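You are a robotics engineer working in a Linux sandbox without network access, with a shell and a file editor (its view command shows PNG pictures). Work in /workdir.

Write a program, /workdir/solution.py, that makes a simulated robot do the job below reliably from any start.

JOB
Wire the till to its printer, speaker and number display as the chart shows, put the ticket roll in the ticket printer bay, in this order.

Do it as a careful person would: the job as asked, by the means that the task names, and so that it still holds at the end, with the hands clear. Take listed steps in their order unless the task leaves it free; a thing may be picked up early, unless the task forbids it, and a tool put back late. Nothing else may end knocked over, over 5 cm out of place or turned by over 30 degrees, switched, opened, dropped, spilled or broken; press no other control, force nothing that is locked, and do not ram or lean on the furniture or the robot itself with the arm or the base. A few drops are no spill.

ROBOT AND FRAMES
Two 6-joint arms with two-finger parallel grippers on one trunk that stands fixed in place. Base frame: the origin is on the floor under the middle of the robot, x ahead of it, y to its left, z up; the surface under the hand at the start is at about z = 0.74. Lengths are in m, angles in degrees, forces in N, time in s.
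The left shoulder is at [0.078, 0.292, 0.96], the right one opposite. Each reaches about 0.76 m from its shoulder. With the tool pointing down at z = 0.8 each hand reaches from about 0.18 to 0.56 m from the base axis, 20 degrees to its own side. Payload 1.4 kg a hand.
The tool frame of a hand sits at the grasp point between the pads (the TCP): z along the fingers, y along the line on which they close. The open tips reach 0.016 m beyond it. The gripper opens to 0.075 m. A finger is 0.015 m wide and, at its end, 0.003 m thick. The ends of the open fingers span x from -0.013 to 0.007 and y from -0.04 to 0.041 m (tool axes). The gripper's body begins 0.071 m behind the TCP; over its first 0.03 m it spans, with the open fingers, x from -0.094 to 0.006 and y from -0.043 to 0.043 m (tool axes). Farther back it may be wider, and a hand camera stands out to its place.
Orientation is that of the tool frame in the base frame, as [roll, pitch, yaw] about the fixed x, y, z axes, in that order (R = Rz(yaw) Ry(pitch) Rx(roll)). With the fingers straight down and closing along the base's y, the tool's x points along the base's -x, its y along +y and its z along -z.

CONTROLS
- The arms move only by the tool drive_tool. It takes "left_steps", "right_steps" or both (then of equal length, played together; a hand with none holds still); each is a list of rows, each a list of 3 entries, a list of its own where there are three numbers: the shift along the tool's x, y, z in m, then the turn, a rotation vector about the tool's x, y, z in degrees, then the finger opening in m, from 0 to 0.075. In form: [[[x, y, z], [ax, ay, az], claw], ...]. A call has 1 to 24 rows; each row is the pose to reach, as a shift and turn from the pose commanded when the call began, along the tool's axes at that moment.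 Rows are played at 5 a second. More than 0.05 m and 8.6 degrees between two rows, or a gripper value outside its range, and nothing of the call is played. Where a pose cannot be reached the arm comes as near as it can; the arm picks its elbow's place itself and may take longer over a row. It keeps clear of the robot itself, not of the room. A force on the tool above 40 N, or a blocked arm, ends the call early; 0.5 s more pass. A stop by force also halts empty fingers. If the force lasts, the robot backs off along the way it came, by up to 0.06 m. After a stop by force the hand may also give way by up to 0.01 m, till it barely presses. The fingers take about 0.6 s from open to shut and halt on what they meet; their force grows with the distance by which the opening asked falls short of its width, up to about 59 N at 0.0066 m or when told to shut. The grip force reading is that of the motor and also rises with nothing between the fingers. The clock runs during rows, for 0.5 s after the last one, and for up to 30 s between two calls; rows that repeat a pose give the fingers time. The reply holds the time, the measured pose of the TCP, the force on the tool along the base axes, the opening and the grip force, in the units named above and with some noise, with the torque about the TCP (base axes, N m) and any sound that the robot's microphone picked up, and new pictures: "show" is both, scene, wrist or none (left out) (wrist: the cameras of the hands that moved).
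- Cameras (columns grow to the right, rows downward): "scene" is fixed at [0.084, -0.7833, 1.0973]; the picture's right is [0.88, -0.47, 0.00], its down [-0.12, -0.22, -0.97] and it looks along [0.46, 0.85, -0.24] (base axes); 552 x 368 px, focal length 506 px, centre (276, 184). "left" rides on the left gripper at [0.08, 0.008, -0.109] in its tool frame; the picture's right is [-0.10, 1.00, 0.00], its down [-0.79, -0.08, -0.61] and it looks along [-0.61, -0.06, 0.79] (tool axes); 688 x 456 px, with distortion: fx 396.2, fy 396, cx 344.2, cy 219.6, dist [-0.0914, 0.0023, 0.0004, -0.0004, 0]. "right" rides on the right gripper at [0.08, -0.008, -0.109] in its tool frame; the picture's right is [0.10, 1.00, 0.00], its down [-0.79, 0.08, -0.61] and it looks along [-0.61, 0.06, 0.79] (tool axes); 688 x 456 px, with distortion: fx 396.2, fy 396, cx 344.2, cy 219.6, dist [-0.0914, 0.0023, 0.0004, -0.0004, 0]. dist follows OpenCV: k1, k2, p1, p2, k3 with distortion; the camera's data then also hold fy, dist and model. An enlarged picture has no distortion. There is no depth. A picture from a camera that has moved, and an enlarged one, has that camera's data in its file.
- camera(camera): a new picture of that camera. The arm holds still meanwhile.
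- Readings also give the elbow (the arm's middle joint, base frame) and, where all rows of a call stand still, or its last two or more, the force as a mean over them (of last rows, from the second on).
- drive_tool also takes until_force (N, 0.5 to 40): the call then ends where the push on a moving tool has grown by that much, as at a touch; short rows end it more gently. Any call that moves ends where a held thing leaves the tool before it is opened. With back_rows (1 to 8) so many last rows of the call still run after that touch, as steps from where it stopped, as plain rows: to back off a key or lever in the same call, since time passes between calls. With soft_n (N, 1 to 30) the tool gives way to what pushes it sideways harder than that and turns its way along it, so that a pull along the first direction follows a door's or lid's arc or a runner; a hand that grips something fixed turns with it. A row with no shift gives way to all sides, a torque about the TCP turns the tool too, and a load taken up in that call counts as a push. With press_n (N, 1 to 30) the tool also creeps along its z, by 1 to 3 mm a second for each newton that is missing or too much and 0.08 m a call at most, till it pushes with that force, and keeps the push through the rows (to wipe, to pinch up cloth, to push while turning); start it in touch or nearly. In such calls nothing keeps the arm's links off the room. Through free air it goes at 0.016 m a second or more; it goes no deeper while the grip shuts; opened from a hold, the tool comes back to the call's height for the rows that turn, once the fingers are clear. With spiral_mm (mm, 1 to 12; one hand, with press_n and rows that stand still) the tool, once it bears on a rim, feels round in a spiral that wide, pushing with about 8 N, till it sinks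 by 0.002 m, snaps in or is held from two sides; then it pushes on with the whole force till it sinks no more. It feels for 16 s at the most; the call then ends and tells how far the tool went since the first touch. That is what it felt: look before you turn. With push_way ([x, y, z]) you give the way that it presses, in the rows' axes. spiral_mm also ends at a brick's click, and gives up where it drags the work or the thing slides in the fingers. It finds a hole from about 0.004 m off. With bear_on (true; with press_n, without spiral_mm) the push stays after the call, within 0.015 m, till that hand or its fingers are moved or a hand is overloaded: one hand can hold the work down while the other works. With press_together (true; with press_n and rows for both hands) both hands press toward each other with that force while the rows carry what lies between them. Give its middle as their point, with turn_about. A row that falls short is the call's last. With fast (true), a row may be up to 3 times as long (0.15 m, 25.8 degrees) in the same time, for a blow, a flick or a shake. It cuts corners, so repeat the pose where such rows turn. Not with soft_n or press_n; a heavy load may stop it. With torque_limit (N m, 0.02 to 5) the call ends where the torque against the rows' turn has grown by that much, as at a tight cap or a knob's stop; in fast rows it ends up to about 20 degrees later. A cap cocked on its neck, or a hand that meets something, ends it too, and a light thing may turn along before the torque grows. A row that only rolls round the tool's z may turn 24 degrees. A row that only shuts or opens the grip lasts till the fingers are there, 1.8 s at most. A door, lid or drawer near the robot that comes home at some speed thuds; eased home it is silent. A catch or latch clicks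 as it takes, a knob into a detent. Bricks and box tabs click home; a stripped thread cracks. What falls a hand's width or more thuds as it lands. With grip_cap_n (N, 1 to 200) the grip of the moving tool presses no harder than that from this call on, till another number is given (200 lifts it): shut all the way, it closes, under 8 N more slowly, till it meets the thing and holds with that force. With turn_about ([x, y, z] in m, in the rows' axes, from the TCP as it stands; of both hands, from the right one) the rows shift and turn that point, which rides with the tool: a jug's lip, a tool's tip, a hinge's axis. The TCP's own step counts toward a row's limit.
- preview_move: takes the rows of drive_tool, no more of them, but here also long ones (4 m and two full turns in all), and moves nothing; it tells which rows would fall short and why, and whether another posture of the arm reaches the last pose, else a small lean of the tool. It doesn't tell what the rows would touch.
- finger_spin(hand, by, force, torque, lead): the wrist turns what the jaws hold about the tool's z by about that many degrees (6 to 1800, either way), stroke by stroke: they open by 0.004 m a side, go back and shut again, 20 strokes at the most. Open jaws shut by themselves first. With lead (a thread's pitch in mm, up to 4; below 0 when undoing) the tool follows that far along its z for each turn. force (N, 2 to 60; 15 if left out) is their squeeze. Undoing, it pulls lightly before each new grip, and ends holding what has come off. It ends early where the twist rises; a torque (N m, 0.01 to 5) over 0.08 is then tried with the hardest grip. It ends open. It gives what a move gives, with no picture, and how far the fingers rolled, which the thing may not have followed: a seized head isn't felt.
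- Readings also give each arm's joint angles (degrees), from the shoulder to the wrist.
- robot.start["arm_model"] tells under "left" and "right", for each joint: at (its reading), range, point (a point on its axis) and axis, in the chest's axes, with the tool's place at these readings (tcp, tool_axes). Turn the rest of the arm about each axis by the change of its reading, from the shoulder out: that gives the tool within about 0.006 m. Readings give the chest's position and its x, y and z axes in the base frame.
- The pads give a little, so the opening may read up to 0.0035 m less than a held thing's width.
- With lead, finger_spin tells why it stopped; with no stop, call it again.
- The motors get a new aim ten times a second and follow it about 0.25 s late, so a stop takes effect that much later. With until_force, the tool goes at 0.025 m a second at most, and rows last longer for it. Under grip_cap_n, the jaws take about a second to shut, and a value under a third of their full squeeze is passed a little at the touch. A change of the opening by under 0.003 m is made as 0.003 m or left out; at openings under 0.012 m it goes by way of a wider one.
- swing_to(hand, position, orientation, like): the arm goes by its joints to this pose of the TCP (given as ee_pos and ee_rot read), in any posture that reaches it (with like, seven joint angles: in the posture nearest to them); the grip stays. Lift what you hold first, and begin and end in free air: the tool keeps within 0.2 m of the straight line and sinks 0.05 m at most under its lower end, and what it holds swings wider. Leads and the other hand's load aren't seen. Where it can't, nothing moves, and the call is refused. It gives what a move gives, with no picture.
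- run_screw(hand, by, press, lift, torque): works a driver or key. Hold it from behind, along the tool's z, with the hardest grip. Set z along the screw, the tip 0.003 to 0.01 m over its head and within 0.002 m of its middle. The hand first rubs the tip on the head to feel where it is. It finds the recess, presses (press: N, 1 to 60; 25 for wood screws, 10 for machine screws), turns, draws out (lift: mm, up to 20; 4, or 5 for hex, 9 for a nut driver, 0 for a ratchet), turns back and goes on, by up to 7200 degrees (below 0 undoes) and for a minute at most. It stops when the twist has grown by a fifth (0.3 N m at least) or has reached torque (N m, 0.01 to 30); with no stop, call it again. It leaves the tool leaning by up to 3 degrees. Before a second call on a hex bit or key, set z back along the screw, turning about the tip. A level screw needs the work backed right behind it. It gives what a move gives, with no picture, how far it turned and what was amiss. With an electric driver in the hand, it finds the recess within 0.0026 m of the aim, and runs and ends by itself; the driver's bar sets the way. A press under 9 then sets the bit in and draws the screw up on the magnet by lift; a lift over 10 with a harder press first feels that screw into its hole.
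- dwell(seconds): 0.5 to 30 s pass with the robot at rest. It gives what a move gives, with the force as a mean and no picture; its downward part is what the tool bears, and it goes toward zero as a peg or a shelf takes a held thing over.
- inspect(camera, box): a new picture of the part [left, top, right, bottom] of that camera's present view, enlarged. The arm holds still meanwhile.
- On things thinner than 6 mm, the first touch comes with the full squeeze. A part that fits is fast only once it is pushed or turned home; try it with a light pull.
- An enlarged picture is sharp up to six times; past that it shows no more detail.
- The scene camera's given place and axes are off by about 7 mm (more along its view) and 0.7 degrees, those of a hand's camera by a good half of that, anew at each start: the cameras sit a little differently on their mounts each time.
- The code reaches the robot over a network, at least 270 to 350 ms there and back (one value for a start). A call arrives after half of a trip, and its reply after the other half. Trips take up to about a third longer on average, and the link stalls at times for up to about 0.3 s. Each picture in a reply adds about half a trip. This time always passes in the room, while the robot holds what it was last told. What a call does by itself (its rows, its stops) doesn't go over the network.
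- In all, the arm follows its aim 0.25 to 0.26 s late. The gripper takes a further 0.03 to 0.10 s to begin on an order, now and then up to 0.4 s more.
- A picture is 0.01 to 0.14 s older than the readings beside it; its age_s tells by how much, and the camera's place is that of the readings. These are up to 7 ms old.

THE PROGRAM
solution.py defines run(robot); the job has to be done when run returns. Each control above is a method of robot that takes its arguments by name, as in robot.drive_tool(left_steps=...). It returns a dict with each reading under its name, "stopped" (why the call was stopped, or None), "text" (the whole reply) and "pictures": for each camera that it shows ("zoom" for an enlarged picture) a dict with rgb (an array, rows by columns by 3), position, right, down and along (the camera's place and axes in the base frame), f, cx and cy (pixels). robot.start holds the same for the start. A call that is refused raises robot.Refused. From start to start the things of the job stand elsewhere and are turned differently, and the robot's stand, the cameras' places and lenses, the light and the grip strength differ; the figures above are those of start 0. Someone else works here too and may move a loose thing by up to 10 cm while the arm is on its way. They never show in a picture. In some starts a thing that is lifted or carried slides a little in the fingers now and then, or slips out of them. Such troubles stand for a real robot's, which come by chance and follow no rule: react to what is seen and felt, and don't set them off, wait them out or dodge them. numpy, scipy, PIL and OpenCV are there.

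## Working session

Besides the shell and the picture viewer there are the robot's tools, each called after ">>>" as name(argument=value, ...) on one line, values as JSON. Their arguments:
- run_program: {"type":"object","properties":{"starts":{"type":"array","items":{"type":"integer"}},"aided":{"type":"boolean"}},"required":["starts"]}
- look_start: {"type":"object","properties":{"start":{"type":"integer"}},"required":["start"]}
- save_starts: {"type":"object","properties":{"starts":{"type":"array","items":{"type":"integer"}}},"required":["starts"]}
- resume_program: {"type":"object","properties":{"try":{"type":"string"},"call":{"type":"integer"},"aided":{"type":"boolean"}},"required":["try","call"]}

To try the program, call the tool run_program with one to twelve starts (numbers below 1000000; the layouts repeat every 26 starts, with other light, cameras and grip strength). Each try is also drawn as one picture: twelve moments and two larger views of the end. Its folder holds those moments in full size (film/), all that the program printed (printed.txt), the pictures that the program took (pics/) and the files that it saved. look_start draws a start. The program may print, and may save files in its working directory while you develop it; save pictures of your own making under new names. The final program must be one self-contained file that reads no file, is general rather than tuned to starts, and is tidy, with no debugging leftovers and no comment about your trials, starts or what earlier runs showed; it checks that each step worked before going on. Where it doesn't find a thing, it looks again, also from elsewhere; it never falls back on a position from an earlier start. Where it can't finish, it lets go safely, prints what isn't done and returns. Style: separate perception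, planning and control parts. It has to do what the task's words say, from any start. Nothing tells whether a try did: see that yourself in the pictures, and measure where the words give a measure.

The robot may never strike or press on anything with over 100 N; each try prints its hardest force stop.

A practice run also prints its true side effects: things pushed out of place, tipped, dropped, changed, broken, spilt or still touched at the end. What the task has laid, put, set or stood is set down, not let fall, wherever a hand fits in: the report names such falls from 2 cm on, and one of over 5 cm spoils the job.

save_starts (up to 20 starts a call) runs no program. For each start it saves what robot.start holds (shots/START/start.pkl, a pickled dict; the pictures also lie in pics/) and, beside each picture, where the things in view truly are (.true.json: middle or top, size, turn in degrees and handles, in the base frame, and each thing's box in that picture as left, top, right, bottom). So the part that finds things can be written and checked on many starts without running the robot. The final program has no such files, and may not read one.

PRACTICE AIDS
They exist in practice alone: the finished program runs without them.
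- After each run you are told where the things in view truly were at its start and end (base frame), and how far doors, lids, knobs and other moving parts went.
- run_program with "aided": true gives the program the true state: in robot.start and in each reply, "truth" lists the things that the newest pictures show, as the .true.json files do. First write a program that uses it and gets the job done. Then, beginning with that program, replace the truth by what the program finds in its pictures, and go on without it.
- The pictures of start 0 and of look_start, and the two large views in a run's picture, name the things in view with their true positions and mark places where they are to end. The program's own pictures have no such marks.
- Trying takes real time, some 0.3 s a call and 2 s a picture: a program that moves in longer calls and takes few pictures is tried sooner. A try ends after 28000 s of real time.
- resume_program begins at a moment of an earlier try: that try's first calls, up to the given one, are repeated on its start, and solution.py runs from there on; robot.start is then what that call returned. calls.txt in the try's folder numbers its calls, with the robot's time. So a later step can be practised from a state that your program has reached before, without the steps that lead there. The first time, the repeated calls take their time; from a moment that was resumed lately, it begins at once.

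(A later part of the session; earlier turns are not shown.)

```bash
cd /workdir; cat src/50_outlines.py src/55_roll.py
```

```text
# ======================================================================================
# Perception: plugs
# ======================================================================================

def tint(picture, colour):
    """How much more of the colour each pixel has than grey, cream or yellow would."""
    red, green, blue = np.moveaxis(picture.rgb, 2, 0)
    return {"blue": lambda: blue - np.maximum(red, green),
            "green": lambda: green - np.maximum(red, blue),
            "red": lambda: 0.7 * (red - 2 * green + np.minimum(green, blue))}[colour]()


def tinted(picture, colour):
    """The tint as a share of the brightness."""
    return tint(picture, colour) / (picture.rgb.max(axis=2) + 12)


def hull_outline(corners, eye, rounding, spacing):
    """Points and outward normals along the outline of a rounded convex body, as seen from the eye."""
    ahead = unit(corners.mean(axis=0) - eye)
    across = unit(np.cross(ahead, np.eye(3)[np.abs(ahead).argmin()]))
    local = (corners - eye) @ np.c_[across, np.cross(ahead, across), ahead]
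    order = cv2.convexHull((local[:, :2] / local[:, 2:]).astype(np.float32), returnPoints=False).ravel()
    starts, ends = corners[order], corners[np.roll(order, -1)]
    sides = unit(np.cross(starts - eye, ends - eye))
    sides *= -np.sign(sides @ ahead)[:, None]
    points, normals = [], []
    for start, end, before, side in zip(starts, ends, np.roll(sides, 1, axis=0), sides):
        bend = int(rounding * np.linalg.norm(side - before) / spacing + 0.5)
        run = int(np.linalg.norm(np.cross(end - start, ahead)) / spacing + 0.5)
        points += [np.tile(start, (bend, 1)), np.linspace(start, end, 2 * run + 1)[1::2]]
        normals += [unit(np.linspace(before, side, 2 * bend + 1)[1::2]), np.tile(side, (run, 1))]
    points, normals = np.vstack(points), np.vstack(normals)
    return points + rounding * normals, normals


def plug_outline(lead, eye):
    """Points and outward normals along the outline of a plug's body and boot, in its frame."""
    r = lead.rounding
    core = box_corners((r - lead.length, -r, r - lead.width / 2, lead.width / 2 - r,
                        r - lead.height / 2, lead.height / 2 - r))
    body, body_normals = hull_outline(core, eye, r, 0.7 * MM)
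    share = np.linspace(0, 1, 12)
    axis = np.outer(-lead.length - share * lead.boot, (1, 0, 0))
    radii = np.interp(share, (0, 1), lead.boot_radii)
    stub = np.vstack([axis, axis[-1] - np.outer(np.arange(1, 6), (1.5 * MM, 0, 0))])
    off_stub = np.linalg.norm(np.cross(unit(body - eye)[:, None], stub - eye), axis=2)
    free = (off_stub > np.pad(radii, (0, 5), "edge") + 0.7 * MM).all(axis=1)
    side = unit(np.cross((1, 0, 0), eye))
    boot_normals = np.repeat([side, -side], len(axis) - 2, axis=0)
    boot = np.tile(axis[1:-1], (2, 1)) + boot_normals * np.tile(radii[1:-1], 2)[:, None]
    depth = np.linalg.norm(body - eye, axis=1).mean()
    beyond = (eye + unit(boot - eye) * depth) @ body_normals.T - np.sum(body * body_normals, axis=1)
    clear = beyond.max(axis=1) > 1.0 * MM
    return np.vstack([body[free], boot[clear]]), np.vstack([body_normals[free], boot_normals[clear]])


def seek_edges(picture, image, pixels, ways, reach, least_step):
    """How far along each way (pixels) the image falls most steeply, and whether it does so clearly."""
    step = max(0.5, reach / 12)
    offsets = np.arange(-reach - 3 * step, reach + 3.01 * step, step)
    lines = picture.sample(image, pixels[:, None] + offsets[:, None] * ways[:, None])
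    fall = -ndimage.gaussian_filter1d(lines, 1.6, axis=1, order=1, mode="nearest")
    nearness = np.exp(-0.5 * (offsets / reach) ** 2)
    at = np.clip((fall * nearness).argmax(axis=1), 1, len(offsets) - 2)
    rows = np.arange(len(at))
    before, best, after = fall[rows, at - 1], fall[rows, at], fall[rows, at + 1]
    fine = 0.5 * (before - after) / np.minimum(before - 2 * best + after, -1e-9)
    inner, outer = lines[rows, np.maximum(at - 4, 0)], lines[rows, np.minimum(at + 4, len(offsets) - 1)]
    clear = (inner - outer > least_step) & (np.abs(fine) < 1) & picture.holds(pixels, margin=2)
    return offsets[at] + np.clip(fine, -1, 1) * step, clear, inner, outer


def fit_outline(picture, outline, edges, pose, spread, reaches, guess=None):
    """Moves a body until its outline lies on the picture's edges.

    outline(pose) gives its points and normals, edges(pixels, ways, reach) the offsets of the edges
    and which were found. The body is taken to lie within the spread (a step's six parts) of the
    pose. Gives its pose and the share of the outline that the picture confirms.
    """
    step = np.zeros(6) if guess is None else gap(pose, guess)
    share = 0.0
    for reach in reaches:
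        placed = nudged(pose, step)
        points, normals = outline(placed)
        pixels = picture.pixels(carry(placed, points))
        ways = picture.pixels(carry(placed, points + normals * MM)) - pixels
        scale = np.median(np.linalg.norm(ways, axis=1))
        ways = unit(ways)
        offsets, found = edges(pixels, ways, max(reach / MM * scale, 1.5))
        if found.sum() < 10:
            return placed, 0.0
        points, ways, goals = points[found], ways[found], (pixels + ways * offsets[:, None])[found]
        noise = 0.3 + 0.1 * scale

        def misfit(trial):
            return np.sum((picture.pixels(carry(nudged(pose, trial), points)) - goals) * ways, axis=1) / noise

        for slack in (0.6, 0.3):
            error, slope = jacobian(misfit, step)
            weight = 1 / (1 + (error / max(slack * reach / MM * scale / noise, 1.0)) ** 2) ** 2
            information = slope.T @ (slope * weight[:, None]) + np.diag(spread ** -2.0)
            step = step - np.linalg.solve(information, slope.T @ (weight * error) + step / spread ** 2)
        share = (np.abs(misfit(step)) < 2).sum() / len(found)
    return nudged(pose, step), share


def fit_plug(picture, lead, pose, spread, reach, guess=None, fingers=None):
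    """Fits a plug's outline; fingers gives the hand's pose and opening where it holds the plug."""
    image = cv2.GaussianBlur(tint(picture, lead.colour), (0, 0), 0.6)

    def outline(placed):
        points, normals = plug_outline(lead, carry(inverse(placed), picture.pose[:3, 3]))
        if fingers is None:
            return points, normals
        to_tool = inverse(fingers[0])
        free = past_fingers(carry(to_tool @ placed, points), carry(to_tool, picture.pose[:3, 3]), fingers[1], 0.0)
        return points[free], normals[free]

    def edges(pixels, ways, reach):
        offsets, clear, inner, outer = seek_edges(picture, image, pixels, ways, reach, 3)
        level = np.clip(0.15 * np.percentile(inner, 85), 3, 7)
        coloured = inner > (level if fingers is None else -25)
        return offsets, clear & coloured & (inner - outer > level) & (outer < 0.6 * np.maximum(inner, 0))

    reaches = np.geomspace(reach, 0.7 * MM, 5)
    return fit_outline(picture, outline, edges, pose, spread, reaches, guess)


LYING_SPREAD = np.array([0.02, 0.02, 1.5 * MM, 2 * DEG, 2 * DEG, 30 * DEG])
NEAR_SPREAD = np.array([8 * MM, 8 * MM, 4 * MM, 2 * DEG, 2 * DEG, 8 * DEG])
HELD_SPREAD = np.array([4 * MM, 2 * MM, 3 * MM, 1.5 * DEG, 6 * DEG, 1.5 * DEG])
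SEATED_SPREAD = np.array([8 * MM, 2 * MM, 1 * MM, 2 * DEG, 3 * DEG, 3 * DEG])


def levelled(pose):
    return level_frame(*pose[:2, 3], heading_of(pose), pose[2, 3])


def lying_plugs(picture, lead, bearings):
    """The poses of the lead's plugs that lie on the table."""
    level, eye = TABLE_Z + lead.height / 2, picture.pose[:3, 3]
    mask = cv2.GaussianBlur(tinted(picture, lead.colour), (0, 0), 0.8) > 0.2
    mask = cv2.morphologyEx(mask.astype(np.uint8), cv2.MORPH_CLOSE, np.ones((3, 3), np.uint8))
    inside = cv2.distanceTransform(mask, cv2.DIST_L2, 5)
    rows, columns = np.nonzero(inside > 2)
    depth = (picture.on_level(np.c_[columns, rows], level) - eye) @ picture.pose[:3, 2]
    thick = np.zeros(mask.shape, bool)
    thick[rows, columns] = (inside[rows, columns] * depth / picture.focal[0] > 4.6 * MM) & (depth < 0.7)
    labels, count = ndimage.label(thick)
    soft = cv2.GaussianBlur(mask.astype(np.float32), (0, 0), 1.0)
    neck = np.outer(np.linspace(0.2, 1.2, 6) * -lead.boot - lead.length, (1, 0, 0))
    plugs = []
    for row, column in ndimage.center_of_mass(thick, labels, np.arange(1, count + 1)):
        middle = picture.on_level((column, row), level)
        if bearings.hides(eye, middle):
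            continue
        poses = [level_frame(*middle[:2], heading, level) @ frame(None, -lead.middle)
                 for heading in np.arange(0, 360, 12) * DEG]
        scores = []
        for pose in poses:
            points, normals = plug_outline(lead, carry(inverse(pose), eye))
            bands = points + normals * np.array([-1.5 * MM, 1.5 * MM])[:, None, None]
            scores.append(np.subtract(*picture.sample(soft, picture.pixels(carry(pose, bands))).mean(axis=1)))
        peaks = [i for i in np.argsort(scores)[::-1] if scores[i] >= max(0.25, *np.roll(scores, 1 - i)[:3])]
        fits = [fit_plug(picture, lead, poses[i], LYING_SPREAD, 4 * MM) for i in peaks[:3]]
        fits = [(share, pose) for pose, share in fits if share > 0.65 and abs(pose[2, 3] - level - 2 * MM) < 9 * MM
                and picture.sample(soft, picture.pixels(carry(pose, neck[None]))).mean() > 0.6]
        if fits:
            plugs.append(levelled(max(fits, key=lambda fit: fit[0])[1]))
    return plugs


def plug_near(picture, lead, pose):
    """The pose of a lying plug if it is seen close to this one, else None."""
    def fit(x, y):
        return fit_plug(picture, lead, pose, NEAR_SPREAD, 4 * MM, nudged(pose, (x, y, 0, 0, 0, 0)))

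    plug, share = fit(0, 0)
    if share < 0.7:
        starts = itertools.product(np.array([-12, 0, 12]) * MM, np.array([-12, -6, 0, 6, 12]) * MM)
        plug, share = max(itertools.starmap(fit, starts), key=lambda entry: entry[1])
    return levelled(plug) if share > 0.6 else None


def stands_out(picture, lead, socket):
    """How far a plug stands out of a socket: infinitely if none is there, None if the picture does not tell."""
    def fit(out):
        return fit_plug(picture, lead, socket, SEATED_SPREAD, 4 * MM, nudged(socket, (-out, 0, 0, 0, 0, 0)))

    plug, share = max(map(fit, (0, 6 * MM, 12 * MM)), key=lambda entry: entry[1])
    if share > 0.65:
        return -gap(socket, plug)[0]
    body = carry(socket, np.mgrid[-26:-11:2, -6:7:2, 0:1].T.reshape(1, -1, 3) * MM)
    return np.inf if (picture.sample(tinted(picture, lead.colour), picture.pixels(body)) > 0.15).mean() < 0.2 else None


def lead_points(picture, lead):
    """Points on the table that show the lead's colour."""
    rows, columns = np.nonzero(cv2.GaussianBlur(tinted(picture, lead.colour), (0, 0), 0.8)[::2, ::2] > 0.2)
    return picture.on_level(2 * np.c_[columns, rows], TABLE_Z + 3 * MM)


def lead_course(points, plug, lead, stride=0.012):
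    """Level frames that follow the lead's points back from a lying plug, each with x towards the plug."""
    place = plug @ frame(None, (-lead.length - lead.boot, 0, 0))
    for _ in range(8):
        x, y = -carry(inverse(place), points)[:, :2].T
        bends = np.arctan2(y, x)[np.abs(np.hypot(x, y) - stride) < stride / 4]
        bends = bends[np.abs(bends) < 45 * DEG]
        if len(bends) < 3:
            return
        place = place @ frame(turn(UP * np.median(bends))) @ frame(None, (-stride, 0, 0))
        yield place


def held_plug(picture, lead, tool, held, opening):
    """The pose of a plug in the fingers, in the tool frame, sought round the last known one; or None."""
    def fit(step):
        pose, share = fit_plug(picture, lead, last, HELD_SPREAD, 2.5 * MM, nudged(last, step), (tool, opening))
        return share - 0.04 * np.linalg.norm(gap(last, pose) / HELD_SPREAD), pose

    last = tool @ held
    score, pose = fit(np.zeros(6))
    if score < 0.75:
        slips = itertools.product((-5 * MM, 0, 5 * MM), (-3 * MM, 0, 3 * MM), (-12 * DEG, 0, 12 * DEG))
        score, pose = max((fit((x, 0, z, 0, pitch, 0)) for x, z, pitch in slips), key=lambda entry: entry[0])
    return inverse(tool) @ pose if score > 0.55 else None


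# ======================================================================================
# Perception: the ticket roll
# ======================================================================================

ROLL_SPREAD = np.array([0.02, 0.02, 3 * MM, 2 * DEG, 0.01 * DEG, 25 * DEG])
FALLEN_SPREAD = np.array([0.01, 0.01, 0.01, 10 * DEG, 0.01 * DEG, 10 * DEG])
HELD_ROLL_SPREAD = np.array([6 * MM, 0.5 * MM, 6 * MM, 0.3 * DEG, 0.01 * DEG, 0.3 * DEG])


def whiteness(picture, bearings):
    """Each pixel's weakest colour, as a multiple of that of the table."""
    rgb = cv2.GaussianBlur(picture.rgb, (0, 0), 0.7) + 1
    pixels = np.mgrid[0:picture.size[0]:16, 0:picture.size[1] // 3:8].reshape(2, -1).T
    points = picture.on_level(pixels, TABLE_Z)
    bare = (box_distance(carry(inverse(bearings.device("printer")), points), TABLE_TOP) < 0) \
        & ~bearings.hides(picture.pose[:3, 3], points)
    columns, rows = (pixels[bare] if bare.sum() > 40 else pixels).T
    return (rgb / np.median(rgb[rows, columns], axis=0)).min(axis=2)


def roll_outline(picture, pose):
    """Points and normals along the roll's edges: its outline, and the rim and core of the side that shows."""
    eye = carry(inverse(pose), picture.pose[:3, 3])
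    points, normals = hull_outline(ROLL_RIMS, eye, 0.0, 2 * MM)
    if abs(eye[1]) - ROLL_WIDTH / 2 < 0.2 * np.linalg.norm(eye):
        return points, normals
    side = np.array([0, np.sign(eye[1]), 0])
    ring = np.insert(disc_outline(0, 0, 2, 72), 1, 0, axis=1)
    rim, core = ring[ring @ unit(eye * (1, 0, 1)) > 0.35], ring[::4]
    on_side = np.vstack([rim * ROLL_RADIUS, core * ROLL_CORE]) + side * ROLL_WIDTH / 2
    along = np.cross(np.vstack([rim, core]), side)
    across = unit(np.cross(along, on_side - eye))
    across *= -np.sign(np.sum(across * np.vstack([rim, core]), axis=1))[:, None]
    return np.vstack([points, on_side]), np.vstack([normals, across])


def place_roll(picture, white, pose):
    """Shifts the roll on its level to where its edges best meet the picture's. Gives that pose and a score."""
    points, normals = roll_outline(picture, pose)
    shifts = np.array(list(itertools.product(*[np.arange(-24, 25, 3) * MM] * 2, [0])))
    inner, outer = (picture.sample(white, picture.pixels(carry(pose, points + normals * step) + shifts[:, None]))
                    for step in (-2 * MM, 2 * MM))
    scores = np.clip((inner - outer) / 0.25, -0.5, 1).mean(axis=1)
    return shifted(pose, shifts[scores.argmax()]), scores.max()


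def bright_edges(picture, white, pixels, ways, reach):
    offsets, clear, inner, _ = seek_edges(picture, white, pixels, ways, reach, 0.1)
    return offsets, clear & (inner > 0.6)


def any_edges(picture, white, pixels, ways, reach):
    """Edges with the brighter side on either hand, as in the hand's shadow the roll can be the darker."""
    (down, falls, high, low), (up, rises, top, bottom) = (
        seek_edges(picture, sign * np.log(white), pixels, ways, reach, 0.09) for sign in (1, -1))
    falls &= ~rises | (high - low > 0.5 * (top - bottom))
    return np.where(falls, down, up), falls | rises


def roll_frame(middle, heading, lean=0.0):
    """The frame of a roll whose axis leans so far from the level."""
    return frame(turn(UP * heading) @ turn([lean, 0, 0]), middle)


def on_its_rim(roll):
    return abs(roll[2, 1]) < np.sin(10 * DEG)


def upright(roll):
    """The same roll, its frame spun so that z is uppermost, and levelled if it stands on its rim."""
    lean = 0.0 if on_its_rim(roll) else np.arcsin(np.clip(roll[2, 1], -1, 1))
    return roll_frame(roll[:3, 3], np.arctan2(-roll[0, 1], roll[1, 1]), lean)


def white_lumps(picture, white, level):
    """The middles of the white patches that, at this height, would be about as large as the roll."""
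    mask = ndimage.binary_fill_holes(white > 1.25)
    inside = cv2.distanceTransform(np.pad(mask, 1).astype(np.uint8), cv2.DIST_L2, 5)[1:-1, 1:-1]
    labels, count = ndimage.label((inside > 8) & (inside > 0.85 * ndimage.maximum_filter(inside, 31)))
    for row, column in ndimage.center_of_mass(inside, labels, np.arange(1, count + 1)):
        middle = picture.on_level((column, row), level)
        depth = (middle - picture.pose[:3, 3]) @ picture.pose[:3, 2]
        if 0.012 < inside[int(row), int(column)] * depth / picture.focal[0] < 0.04 and depth < 0.65:
            yield middle


def likely_rolls(picture, white, poses, count):
    places = sorted((place_roll(picture, white, pose) for pose in poses), key=lambda place: -place[1])
    return [pose for pose, score in places[:count] if score > 0.3]


def roll_on_table(picture, bearings):
    """The pose of the roll where it stands on its rim, on the table or its holder, or lies on its side; or None."""
    def fit(pose, spread):
        return fit_outline(picture, partial(roll_outline, picture), partial(bright_edges, picture, white), pose,
                           spread, np.geomspace(4 * MM, 1.2 * MM, 5))

    level, white, fits = TABLE_Z + ROLL_RADIUS + 3 * MM, whiteness(picture, bearings), []
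    for middle in white_lumps(picture, white, level):
        off_table = box_distance(carry(inverse(bearings.device("printer")), middle), TABLE_TOP) > 0.05
        if off_table or bearings.hides(picture.pose[:3, 3], middle):
            continue
        standing = [roll_frame(middle, heading) for heading in np.arange(0, 180, 12) * DEG]
        lying = [roll_frame(middle - 0.008 * UP, 0, np.pi / 2)]
        fits += [fit(pose, ROLL_SPREAD) for pose in likely_rolls(picture, white, standing, 3)]
        fits += [fit(pose, FALLEN_SPREAD) for pose in likely_rolls(picture, white, lying, 1)]
    fits = [(pose, share) for pose, share in fits if share > 0.66 and abs(pose[2, 3] - level) < 0.035]
    return upright(max(fits, key=lambda fit: fit[1])[0]) if fits else None


def roll_near(picture, bearings, opening, guesses, spread):
    """The roll's pose if it is seen close to one of these, else None. It may be partly hidden."""
    eye, to_tool = picture.pose[:3, 3], inverse(bearings.tool())

    def outline(placed):
        points, normals = roll_outline(picture, placed)
        spots = carry(placed, points)
        free = (picture.holds(picture.pixels(spots), margin=4) & ~bearings.hides(eye, spots)
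                & past_fingers(carry(to_tool, spots), carry(to_tool, eye), opening, 0.0))
        return (points[free], normals[free]) if free.sum() > 30 else (points, normals)

    edges = partial(any_edges, picture, whiteness(picture, bearings))
    fits = [fit_outline(picture, outline, edges, guess, spread, np.geomspace(reach, 1.2 * MM, 5))
            for guess in guesses for reach in (8 * MM, 4 * MM)]
    pose, share = max(fits, key=lambda fit: fit[1], default=(None, 0))
    return pose if share > 0.62 else None


def roll_on_printer(picture, bearings):
    """The pose of the roll where it has come to rest in the bay or on the printer, however it lies; or None."""
    white, seat, guesses = whiteness(picture, bearings), bearings.seat(), []
    for middle in white_lumps(picture, white, seat[2, 3] + 0.012):
        if np.linalg.norm(middle - seat[:3, 3]) < 0.07:
            turns = itertools.product(np.arange(0, 360, 20) * DEG, np.array([0, 25, 50, 80]) * DEG)
            guesses += [seat, *likely_rolls(picture, white, [roll_frame(middle, *each) for each in turns], 5)]
    roll = roll_near(picture, bearings, OPEN, guesses, FALLEN_SPREAD)
    return None if roll is None else upright(roll)


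def is_seated(roll, bearings):
    """Whether a roll in this pose stands on its rim in the bay."""
    seat = bearings.seat()
    return np.linalg.norm(roll[:3, 3] - seat[:3, 3]) < 0.012 and abs(roll[:3, 1] @ seat[:3, 1]) > np.cos(13 * DEG)
```

```bash
cd /workdir; cat src/70_planning.py src/80_control.py
```

```text
# ======================================================================================
# Planning
# ======================================================================================

PLUG_OPENING = 0.034
HOVER = 0.04
OVER_BAY = BAY_DEPTH + 0.012
BACK_OFF = np.array([0, 0, -0.05, 0, 0, 0])


@lru_cache(maxsize=None)
def hand_points(opening):
    """Points on the outside of the fingers, the gripper, the wrist and the camera, in the tool frame."""
    corners = np.array(FINGER_PROFILE)
    profile = np.vstack([np.linspace(a, b, 4, endpoint=False) for a, b in zip(corners, corners[1:])])
    thickness = np.interp(profile[:, 1], (-0.05, 0.016), (0.03, 0.003))
    fingers = [np.c_[profile[:, 0], side * (opening / 2 + outer * thickness), profile[:, 1]]
               for side in (-1, 1) for outer in (0, 1)]
    blocks = [np.array(list(itertools.product(*[np.linspace(*box[i:i + 2], 4) for i in (0, 2, 4)])))
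              for box in HAND_BLOCKS]
    return np.vstack(fingers + blocks)


def plug_grip(tilt):
    """The hand in the frame of a plug that it holds by the back of the body, the fingertips low on its sides."""
    axes = tool_axes(0, tilt)
    tip = finger_end(1, 0)[:4] @ axes.T
    nose = np.interp(tilt, (0, 45 * DEG), (10 * MM, 15.5 * MM))
    return frame(axes, (-nose - tip[:, 0].max(), 0, -3.3 * MM - tip[:, 2].min()))


def lead_grip(tilt):
    """The hand in a frame on a lead, as high as a lying plug's, with the fingertips on the table."""
    axes = tool_axes(0, tilt)
    tip = finger_end(1, 0)[:4] @ axes.T
    return frame(axes, (-tip[:, 0].mean(), 0, -5.5 * MM - tip[:, 2].min()))


def side_grip(tilt):
    """The hand in the frame of the roll, which it holds by the flat sides, just short of the core."""
    return frame(tool_axes(0, tilt)) @ frame(None, (-1 * MM, 0, -21 * MM))


def girth_grip(tilt):
    """The hand in the frame of the roll, which it holds across its girth."""
    return frame(tool_axes(np.pi / 2, tilt), (0, -0.01 * np.sin(tilt), 0)) @ frame(None, (4 * MM, 0, -3 * MM))


def from_both_ends(kind, middle=np.zeros(3)):
    """Grips of a kind at several tilts, then the same turned round about a point."""
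    grips = [kind(tilt * DEG) for tilt in (15, 0, 30, -15, 45)]
    return grips + [frame(turn(UP * np.pi), 2 * middle) @ grip for grip in grips]


def best_first(choices):
    """The things of (cost, thing) pairs, the cheapest first."""
    return [thing for _, thing in sorted(choices, key=lambda choice: choice[0])]


def between(start, end, stride=0.04, swing=7.5 * DEG):
    """Poses in even steps from start (left out) to end."""
    step = gap(start, end)
    count = int(max(np.linalg.norm(step[:3]) / stride, np.linalg.norm(step[3:]) / swing)) + 1
    return [nudged(start, step * k / count) for k in range(1, count + 1)]


def through(start, corners, stride=0.04, swing=7.5 * DEG):
    return [pose for a, b in zip([start, *corners], corners) for pose in between(a, b, stride, swing)]


@dataclass
class Bench:
    """What both hands know of the table: the filled ports, points on the leads, the roll and its holder."""
    filled: set = field(default_factory=set)
    clutter: dict = field(default_factory=dict)
    roll: np.ndarray = None
    holder: np.ndarray = None

    def lead_points(self, but=None):
        return np.vstack([np.full((1, 3), 9.0), *(points for lead, points in self.clutter.items() if lead != but)])


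class Planner:
    """Judges poses and finds ways for one hand."""

    def __init__(self, bearings, bench):
        self.bearings, self.kinematics, self.bench = bearings, bearings.kinematics, bench

    def room(self, points):
        """Distance of the points from the devices and from the other things that stand about."""
        things = [(self.bearings.socket(port), port.lead.box) for port in self.bench.filled]
        if self.bench.roll is not None:
            things.append((self.bench.roll, ROLL_BOX))
        others = [box_distance(carry(inverse(pose), points), box).min() for pose, box in things]
        return min([self.bearings.clearance(points).min(), *others])

    def hand_room(self, pose, opening):
        return self.room(carry(pose, hand_points(round(opening, 3))))

    def joints(self, pose, near=None):
        """The joint readings that bring the hand truly to the pose, or None."""
        errors = self.bearings.joint_errors()
        near = self.bearings.joints if near is None else near
        joints = self.kinematics.solve(inverse(self.bearings.slip) @ pose, near + errors)
        if joints is None or self.kinematics.room(joints - errors) < 0.5 * DEG:
            return None
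        return joints - errors

    def azimuth(self, point):
        """The heading from the shoulder to a point."""
        return np.arctan2(*(point[:2] - self.kinematics.points[0, :2])[::-1])

    def reaches(self, pose):
        """Whether the arm gets to the pose with some room left in each joint."""
        seed = np.r_[self.azimuth(pose[:3, 3]) * self.kinematics.axes[0, 2], np.radians([30, 100, 20, 90, 0])]
        joints = self.joints(pose, seed)
        return joints is not None and self.kinematics.room(joints) > 3 * DEG and joints[2] > 25 * DEG

    def path(self, poses):
        """The joint readings as the arm goes through the poses, or None if it cannot."""
        path = [self.bearings.joints]
        for pose in poses:
            path.append(self.joints(pose, path[-1]))
            if path[-1] is None or np.abs(path[-1] - path[-2]).max() > 40 * DEG:
                return None
        return path[1:]

    def routes(self, goal, outside):
        """Corner poses of free ways to the goal for a hand with these outside points, the shortest first."""
        start = self.bearings.tool()

        def margins(pose):
            points = carry(pose, outside)
            return np.array([self.room(points), points[:, 2].min() - TABLE_Z])

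        if margins(goal)[0] <= 0:
            return
        needed = np.minimum(0.02, np.minimum(margins(start), margins(goal)) - 2 * MM)
        back, low = -self.bearings.device("till")[:3, 0], min(start[2, 3], goal[2, 3])
        detours = itertools.product((0.0, 0.03, 0.06, 0.1, 0.16, 0.22), (0.0, 0.03, 0.07, -0.05, -0.1))
        for lift, retreat in sorted(detours, key=np.linalg.norm):
            vias = [shifted(end, back * retreat + UP * max(low + lift - end[2, 3], 0)) for end in (start, goal)]
            corners = [via for via, end in zip(vias, (start, goal)) if not np.allclose(via, end)] + [goal]
            if all((margins(pose) > needed).all() for pose in through(start, corners, 0.015)) \
                    and self.path(through(start, corners)):
                yield corners

    def views(self, target, distance, headings=()):
        """Poses that show a point in the part of the picture that the fingers leave free."""
        row = heading_of(self.bearings.device("till"))
        for tilt, heading in itertools.product((10, -8, 25, -22, 38), (*headings, row, self.azimuth(target))):
            axes = tool_axes(heading, tilt * DEG)
            pose = frame(axes, target - axes @ (CAMERA_AT + distance * FREE_SIGHT))
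            if self.hand_room(pose, OPEN) > 0.02 and self.reaches(pose) \
                    and not self.bearings.hides(carry(pose, CAMERA_AT), target):
                yield pose

    def face_views(self, port, back, height, tilt):
        """Poses that show a socket's label between the open fingers."""
        foot = self.bearings.socket(port)
        foot[2, 3] = TABLE_Z
        for swing, nearer in itertools.product((0, 25, -25, 45, -45), (0, 0.03)):
            pose = foot @ frame(turn(UP * swing * DEG)) @ frame(tool_axes(0, tilt), (nearer - back, 0, height))
            if self.hand_room(pose, OPEN) > 0.012 and self.reaches(pose):
                yield pose

    def plugging_tilts(self, port):
        """The tilts with which the hand can bring a plug right home in the port, the handiest first."""
        socket = self.bearings.socket(port)
        for tilt in np.array([44, 40, 36, 48, 52]) * DEG:
            home = socket @ plug_grip(tilt)
            if self.hand_room(home, port.lead.width) > 8 * MM and self.reaches(home) \
                    and self.reaches(shifted(home, -0.035 * socket[:3, 0])):
                yield tilt

    def can_grasp(self, pose):
        return (self.hand_room(pose, PLUG_OPENING) > 8 * MM and self.reaches(pose)
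                and self.reaches(shifted(pose, HOVER * UP)))

    def can_take_roll(self, pose):
        return (carry(pose, hand_points(OPEN))[:, 2].min() > TABLE_Z + 6 * MM and self.hand_room(pose, OPEN) > 4 * MM
                and self.reaches(pose) and self.reaches(nudged(pose, BACK_OFF)))

    def roll_grips(self, roll, kind):
        """Grips of a kind on the roll, those with room to spare and an easy posture first."""
        grips = []
        for half_turn, tilt in itertools.product((0, np.pi), np.array([20, 5, 35, -10, 50, 55, 60]) * DEG):
            grip = frame(turn(UP * half_turn)) @ kind(tilt)
            pose = roll @ grip
            if self.can_take_roll(pose):
                skew = wrapped(np.arctan2(-pose[0, 1], pose[1, 1]) - self.azimuth(roll[:3, 3]))
                grips.append((abs(skew) + abs(tilt - 20 * DEG) - 100 * min(self.hand_room(pose, OPEN), 0.015), grip))
        return best_first(grips)

    def roll_spots(self):
        """Poses in which to stand the roll on a free part of the table, the freest first."""
        printer, spots = self.bearings.device("printer"), []
        for back, side in itertools.product((0.1, 0.15, 0.2), (0.06, 0.11, 0.16, 0.21)):
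            place = carry(printer, (-back, side, ROLL_RADIUS))
            free = min(np.linalg.norm((self.bench.lead_points() - place)[:, :2], axis=1).min(),
                       np.linalg.norm(self.bench.holder[:3, 3] - place) - 0.04)
            reach = np.linalg.norm((place - self.kinematics.points[0])[:2])
            for skew in np.array([0, 40, -40, 65, -65, 90, -90, 180, 140, -140, 115, -115]) * DEG:
                spot = level_frame(*place[:2], self.azimuth(place) + skew, place[2])
                spots.append((abs(np.sin(skew)) + 15 * abs(reach - 0.4) - 100 * min(free, 0.055), spot))
        return best_first(spots)

    def loading_tilts(self):
        """The tilts with which the hand can lower the roll into the bay."""
        for tilt in np.array([25, 35, 45, 55, 62]) * DEG:
            pose = self.bearings.seat() @ side_grip(tilt)
            if self.reaches(pose) and self.reaches(shifted(pose, (OVER_BAY + 0.005) * UP)):
                yield tilt

    def staging_spots(self, port):
        """Poses in which to lay a plug down before its port: straight ahead and clear of other leads first."""
        socket = self.bearings.socket(port)
        socket[2, 3] = TABLE_Z + port.lead.height / 2
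        others, spots = self.bench.lead_points(but=port.lead), []
        for back, side, swing in itertools.product((0.07, 0.1, 0.13, 0.17), (0, 0.03, -0.03, 0.06, -0.06),
                                                   (0, 30, -30, 70, -70)):
            spot = socket @ frame(turn(UP * swing * DEG), (-back, side, 0))
            free = box_distance(carry(inverse(spot), others), port.lead.box).min()
            spots.append((back + abs(side) + abs(swing) / 200 - 12 * min(free, 0.02), spot))
        return best_first(spots)

    def parkings(self):
        """Poses high up beside the shoulder, out of the other arm's way."""
        shoulder = self.kinematics.points[0]
        for height, swing, reach in itertools.product((0.25, 0.21), (25, 45, 10), (0.28, 0.34)):
            heading = np.sign(shoulder[1]) * swing * DEG
            pose = frame(tool_axes(heading, 15 * DEG), carry(level_frame(*shoulder[:2], heading), (reach, 0, height)))
            if self.reaches(pose):
                yield pose


# ======================================================================================
# Control
# ======================================================================================

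class Trouble(Exception):
    """A step did not work."""


class Hopeless(Trouble):
    """A step is not worth trying again with the same hand."""


# N m for each radian by which a joint trails its command.
STIFFNESS = np.array([300.0, 300.0, 300.0, 13.0, 13.0, 13.0])


class Arm:
    """Moves one hand, in true poses, and looks through its camera."""

    def __init__(self, robot, hand, row, bench):
        self.robot, self.hand = robot, hand
        self.kinematics = Kinematics(robot.start, hand)
        self.bearings = Bearings(self.kinematics, row)
        self.planner = Planner(self.bearings, bench)
        self.opening, self.cargo, self.reply = OPEN, np.zeros((0, 3)), None
        self.note(robot.start)
        self.aim, self.moves_since_stop = self.bearings.read, np.inf
        self.lens = self.take_in(robot.start["pictures"][hand])
        self.lens_on_tool = inverse(self.bearings.read) @ self.lens.read_pose

    def call(self, control, **arguments):
        try:
            return getattr(self.robot, control)(**arguments)
        except self.robot.Refused as refusal:
            raise Trouble(f"the robot refused: {refusal}") from refusal

    def note(self, reply):
        self.reply = reply
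        axes = Rotation.from_euler("xyz", self.reading("ee_rot"), degrees=True).as_matrix()
        joints = np.radians(self.reading("joint angles"))[self.kinematics.moving]
        self.bearings.note_reading(frame(axes, self.reading("ee_pos")), joints)

    def reading(self, name):
        return self.reply[f"{self.hand}_{name}"]

    @property
    def pose(self):
        return self.bearings.tool()

    def rows(self, aims):
        steps = [gap(self.aim, aim) for aim in aims]
        return {f"{self.hand}_steps": [[s[:3].tolist(), np.degrees(s[3:]).tolist(), self.opening] for s in steps]}

    def aim_for(self, joints):
        return self.bearings.slip @ self.kinematics.chain(joints)[0]

    def lag(self):
        """How far each joint trails its command."""
        joints = self.kinematics.solve(inverse(self.bearings.slip) @ self.aim, self.bearings.joints)
        return np.zeros(6) if joints is None else joints - self.bearings.joints

    def strained(self):
        """Whether the hand is farther from its command than friction accounts for."""
        return np.linalg.norm(gap(self.bearings.read, self.aim) * (1, 1, 1, 0.2, 0.2, 0.2)) > 8 * MM

    def play(self, aims, **options):
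        """Commands these poses, as they would read, one a row."""
        aims = through(self.aim, aims, 0.048, 8.3 * DEG)
        for first in range(0, len(aims), 24):
            part = aims[first:first + 24]
            self.note(self.call("drive_tool", **self.rows(part), **options))
            self.aim = part[-1]
            hitch = self.reply["stopped"] or ("out of reach" in self.reply["text"] and "it fell short")
            if hitch:
                self.note(self.call("dwell", seconds=1.0))
                self.aim, self.moves_since_stop = self.bearings.read, 0
                raise Trouble(f"the {self.hand} arm did not get there: {hitch}")

    def follow(self, corners, stride=0.04):
        """Goes through the poses in straight lines.

        A stop leaves the robot's own command known only roughly; it is averaged from where the next moves end.
        """
        path = self.planner.path(through(self.pose, corners, stride))
        if path is None:
            raise Trouble(f"the {self.hand} arm cannot reach")
        lag = 0.0 if self.strained() else 0.5 * self.lag()
        self.play([self.aim_for(joints + lag) for joints in path + path[-1:]])
        self.moves_since_stop += 1
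        self.aim = nudged(self.aim, gap(self.aim, self.bearings.read) / self.moves_since_stop)

    def allows(self, corners):
        """Whether the robot would play the way through these poses in full."""
        path = self.planner.path(through(self.pose, corners))
        if path is None:
            return False
        picked = np.unique(np.linspace(0, len(path) - 1, 16).round().astype(int))
        return "fall short" not in self.call("preview_move", **self.rows([self.aim_for(path[i]) for i in picked]))["text"]

    def way_to(self, goal, then=()):
        """Corner poses of a free way to the goal from which the arm can go on through further poses; or None."""
        width = self.reading("width")
        routes = self.planner.routes(goal, np.vstack([hand_points(round(width, 3)), self.cargo]))
        return next((corners for corners in itertools.islice(routes, 3) if self.allows([*corners, *then])), None)

    def go(self, goal, stride=0.04):
        corners = self.way_to(goal)
        if corners is None:
            raise Trouble(f"no free way for the {self.hand} hand")
        self.follow(corners, stride)

    def go_to_any(self, goals):
        """Goes to the first of the poses that has a free way. Tells whether there was one."""
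        corners = next(filter(None, map(self.way_to, itertools.islice(goals, 8))), None)
        if corners:
            self.follow(corners)
        return bool(corners)

    def press(self, poses, point, force):
        """Goes through the poses, bearing with a force (base axes) at a point of the hand.

        The joints are springs, so each is commanded beyond its place by as much as its share of the
        force bends it. The hand then keeps its place and its tilt while it pushes.
        """
        path = self.planner.path(poses)
        if path is None:
            raise Trouble(f"the {self.hand} arm cannot reach")
        force = force @ poses[0][:3, :3]
        bend = np.r_[force, np.cross(point, force)] @ self.kinematics.motion(path[0])[1] / STIFFNESS
        ramp = np.linspace(self.bearings.joints + self.lag(), path[0] + bend, 5)[1:-1]
        self.play([self.aim_for(joints) for joints in (*ramp, *np.add(path + path[-1:], bend))])

    def park(self):
        goals = list(self.planner.parkings())
        if all(np.linalg.norm(goal[:3, 3] - self.pose[:3, 3]) > 0.04 for goal in goals) and not self.go_to_any(goals):
            raise Trouble(f"the {self.hand} hand has no way to its resting place")

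    def heard(self, sound):
        return any(line.startswith("heard") and sound in line for line in self.reply["text"].splitlines())

    def set_fingers(self, opening, **options):
        if opening != self.opening:
            self.opening = opening
            self.play([self.aim] * 3, **options)

    def look(self):
        self.play([self.aim], show="wrist")
        return self.take_in(self.reply["pictures"][self.hand])

    def look_closely(self, point, times=3.0):
        """An enlarged picture round a point."""
        half = self.lens.size / times / 2
        pixel = self.lens.pixels(point, self.bearings.mounted(self.lens_on_tool))
        middle = np.clip(pixel, half, self.lens.size - half)
        box = np.round(np.r_[middle - half, middle + half]).astype(int).tolist()
        return self.take_in(self.call("inspect", camera=self.hand, box=box)["pictures"]["zoom"])

    def look_at(self, target, distance, headings=()):
        """A picture of a place on the table, or None if the hand cannot get a view of it."""
        if not self.go_to_any(self.planner.views(target, distance, headings)):
            return None
        self.set_fingers(OPEN)
        return self.look()

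    def study(self, port):
        """Measures where a port's device stands, from close by."""
        device, stations = port.device, [(0.14, 0.1, 10 * DEG), (0.1, 0.07, 35 * DEG)]
        self.set_fingers(OPEN)
        for station in stations[device in self.bearings.studied:] + stations * 2:
            if not self.go_to_any(self.planner.face_views(port, *station)):
                continue
            if sum(mark[0] == device for mark in self.look().marks) < 5:
                self.bearings.expect(device, self.bearings.device(device))
            elif station == stations[-1]:
                self.bearings.studied.add(device)
                return self.find_fingertips()
        raise Trouble(f"the {self.hand} hand cannot make out the {device}")

    def find_fingertips(self):
        """Makes sure that the camera has seen both fingertips, by holding them before the light till."""
        for height, lead in itertools.product((0.09, 0.1), LEADS):
            if len(self.bearings.tips_seen) < 2 \
                    and self.go_to_any(self.planner.face_views(Port("till", lead), 0.09, height, 35 * DEG)):
                self.look()

    def take_in(self, data):
        picture = Picture(data)
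        picture.marks = self.bearings.observe(picture, self.reading("width"))
        return picture
```

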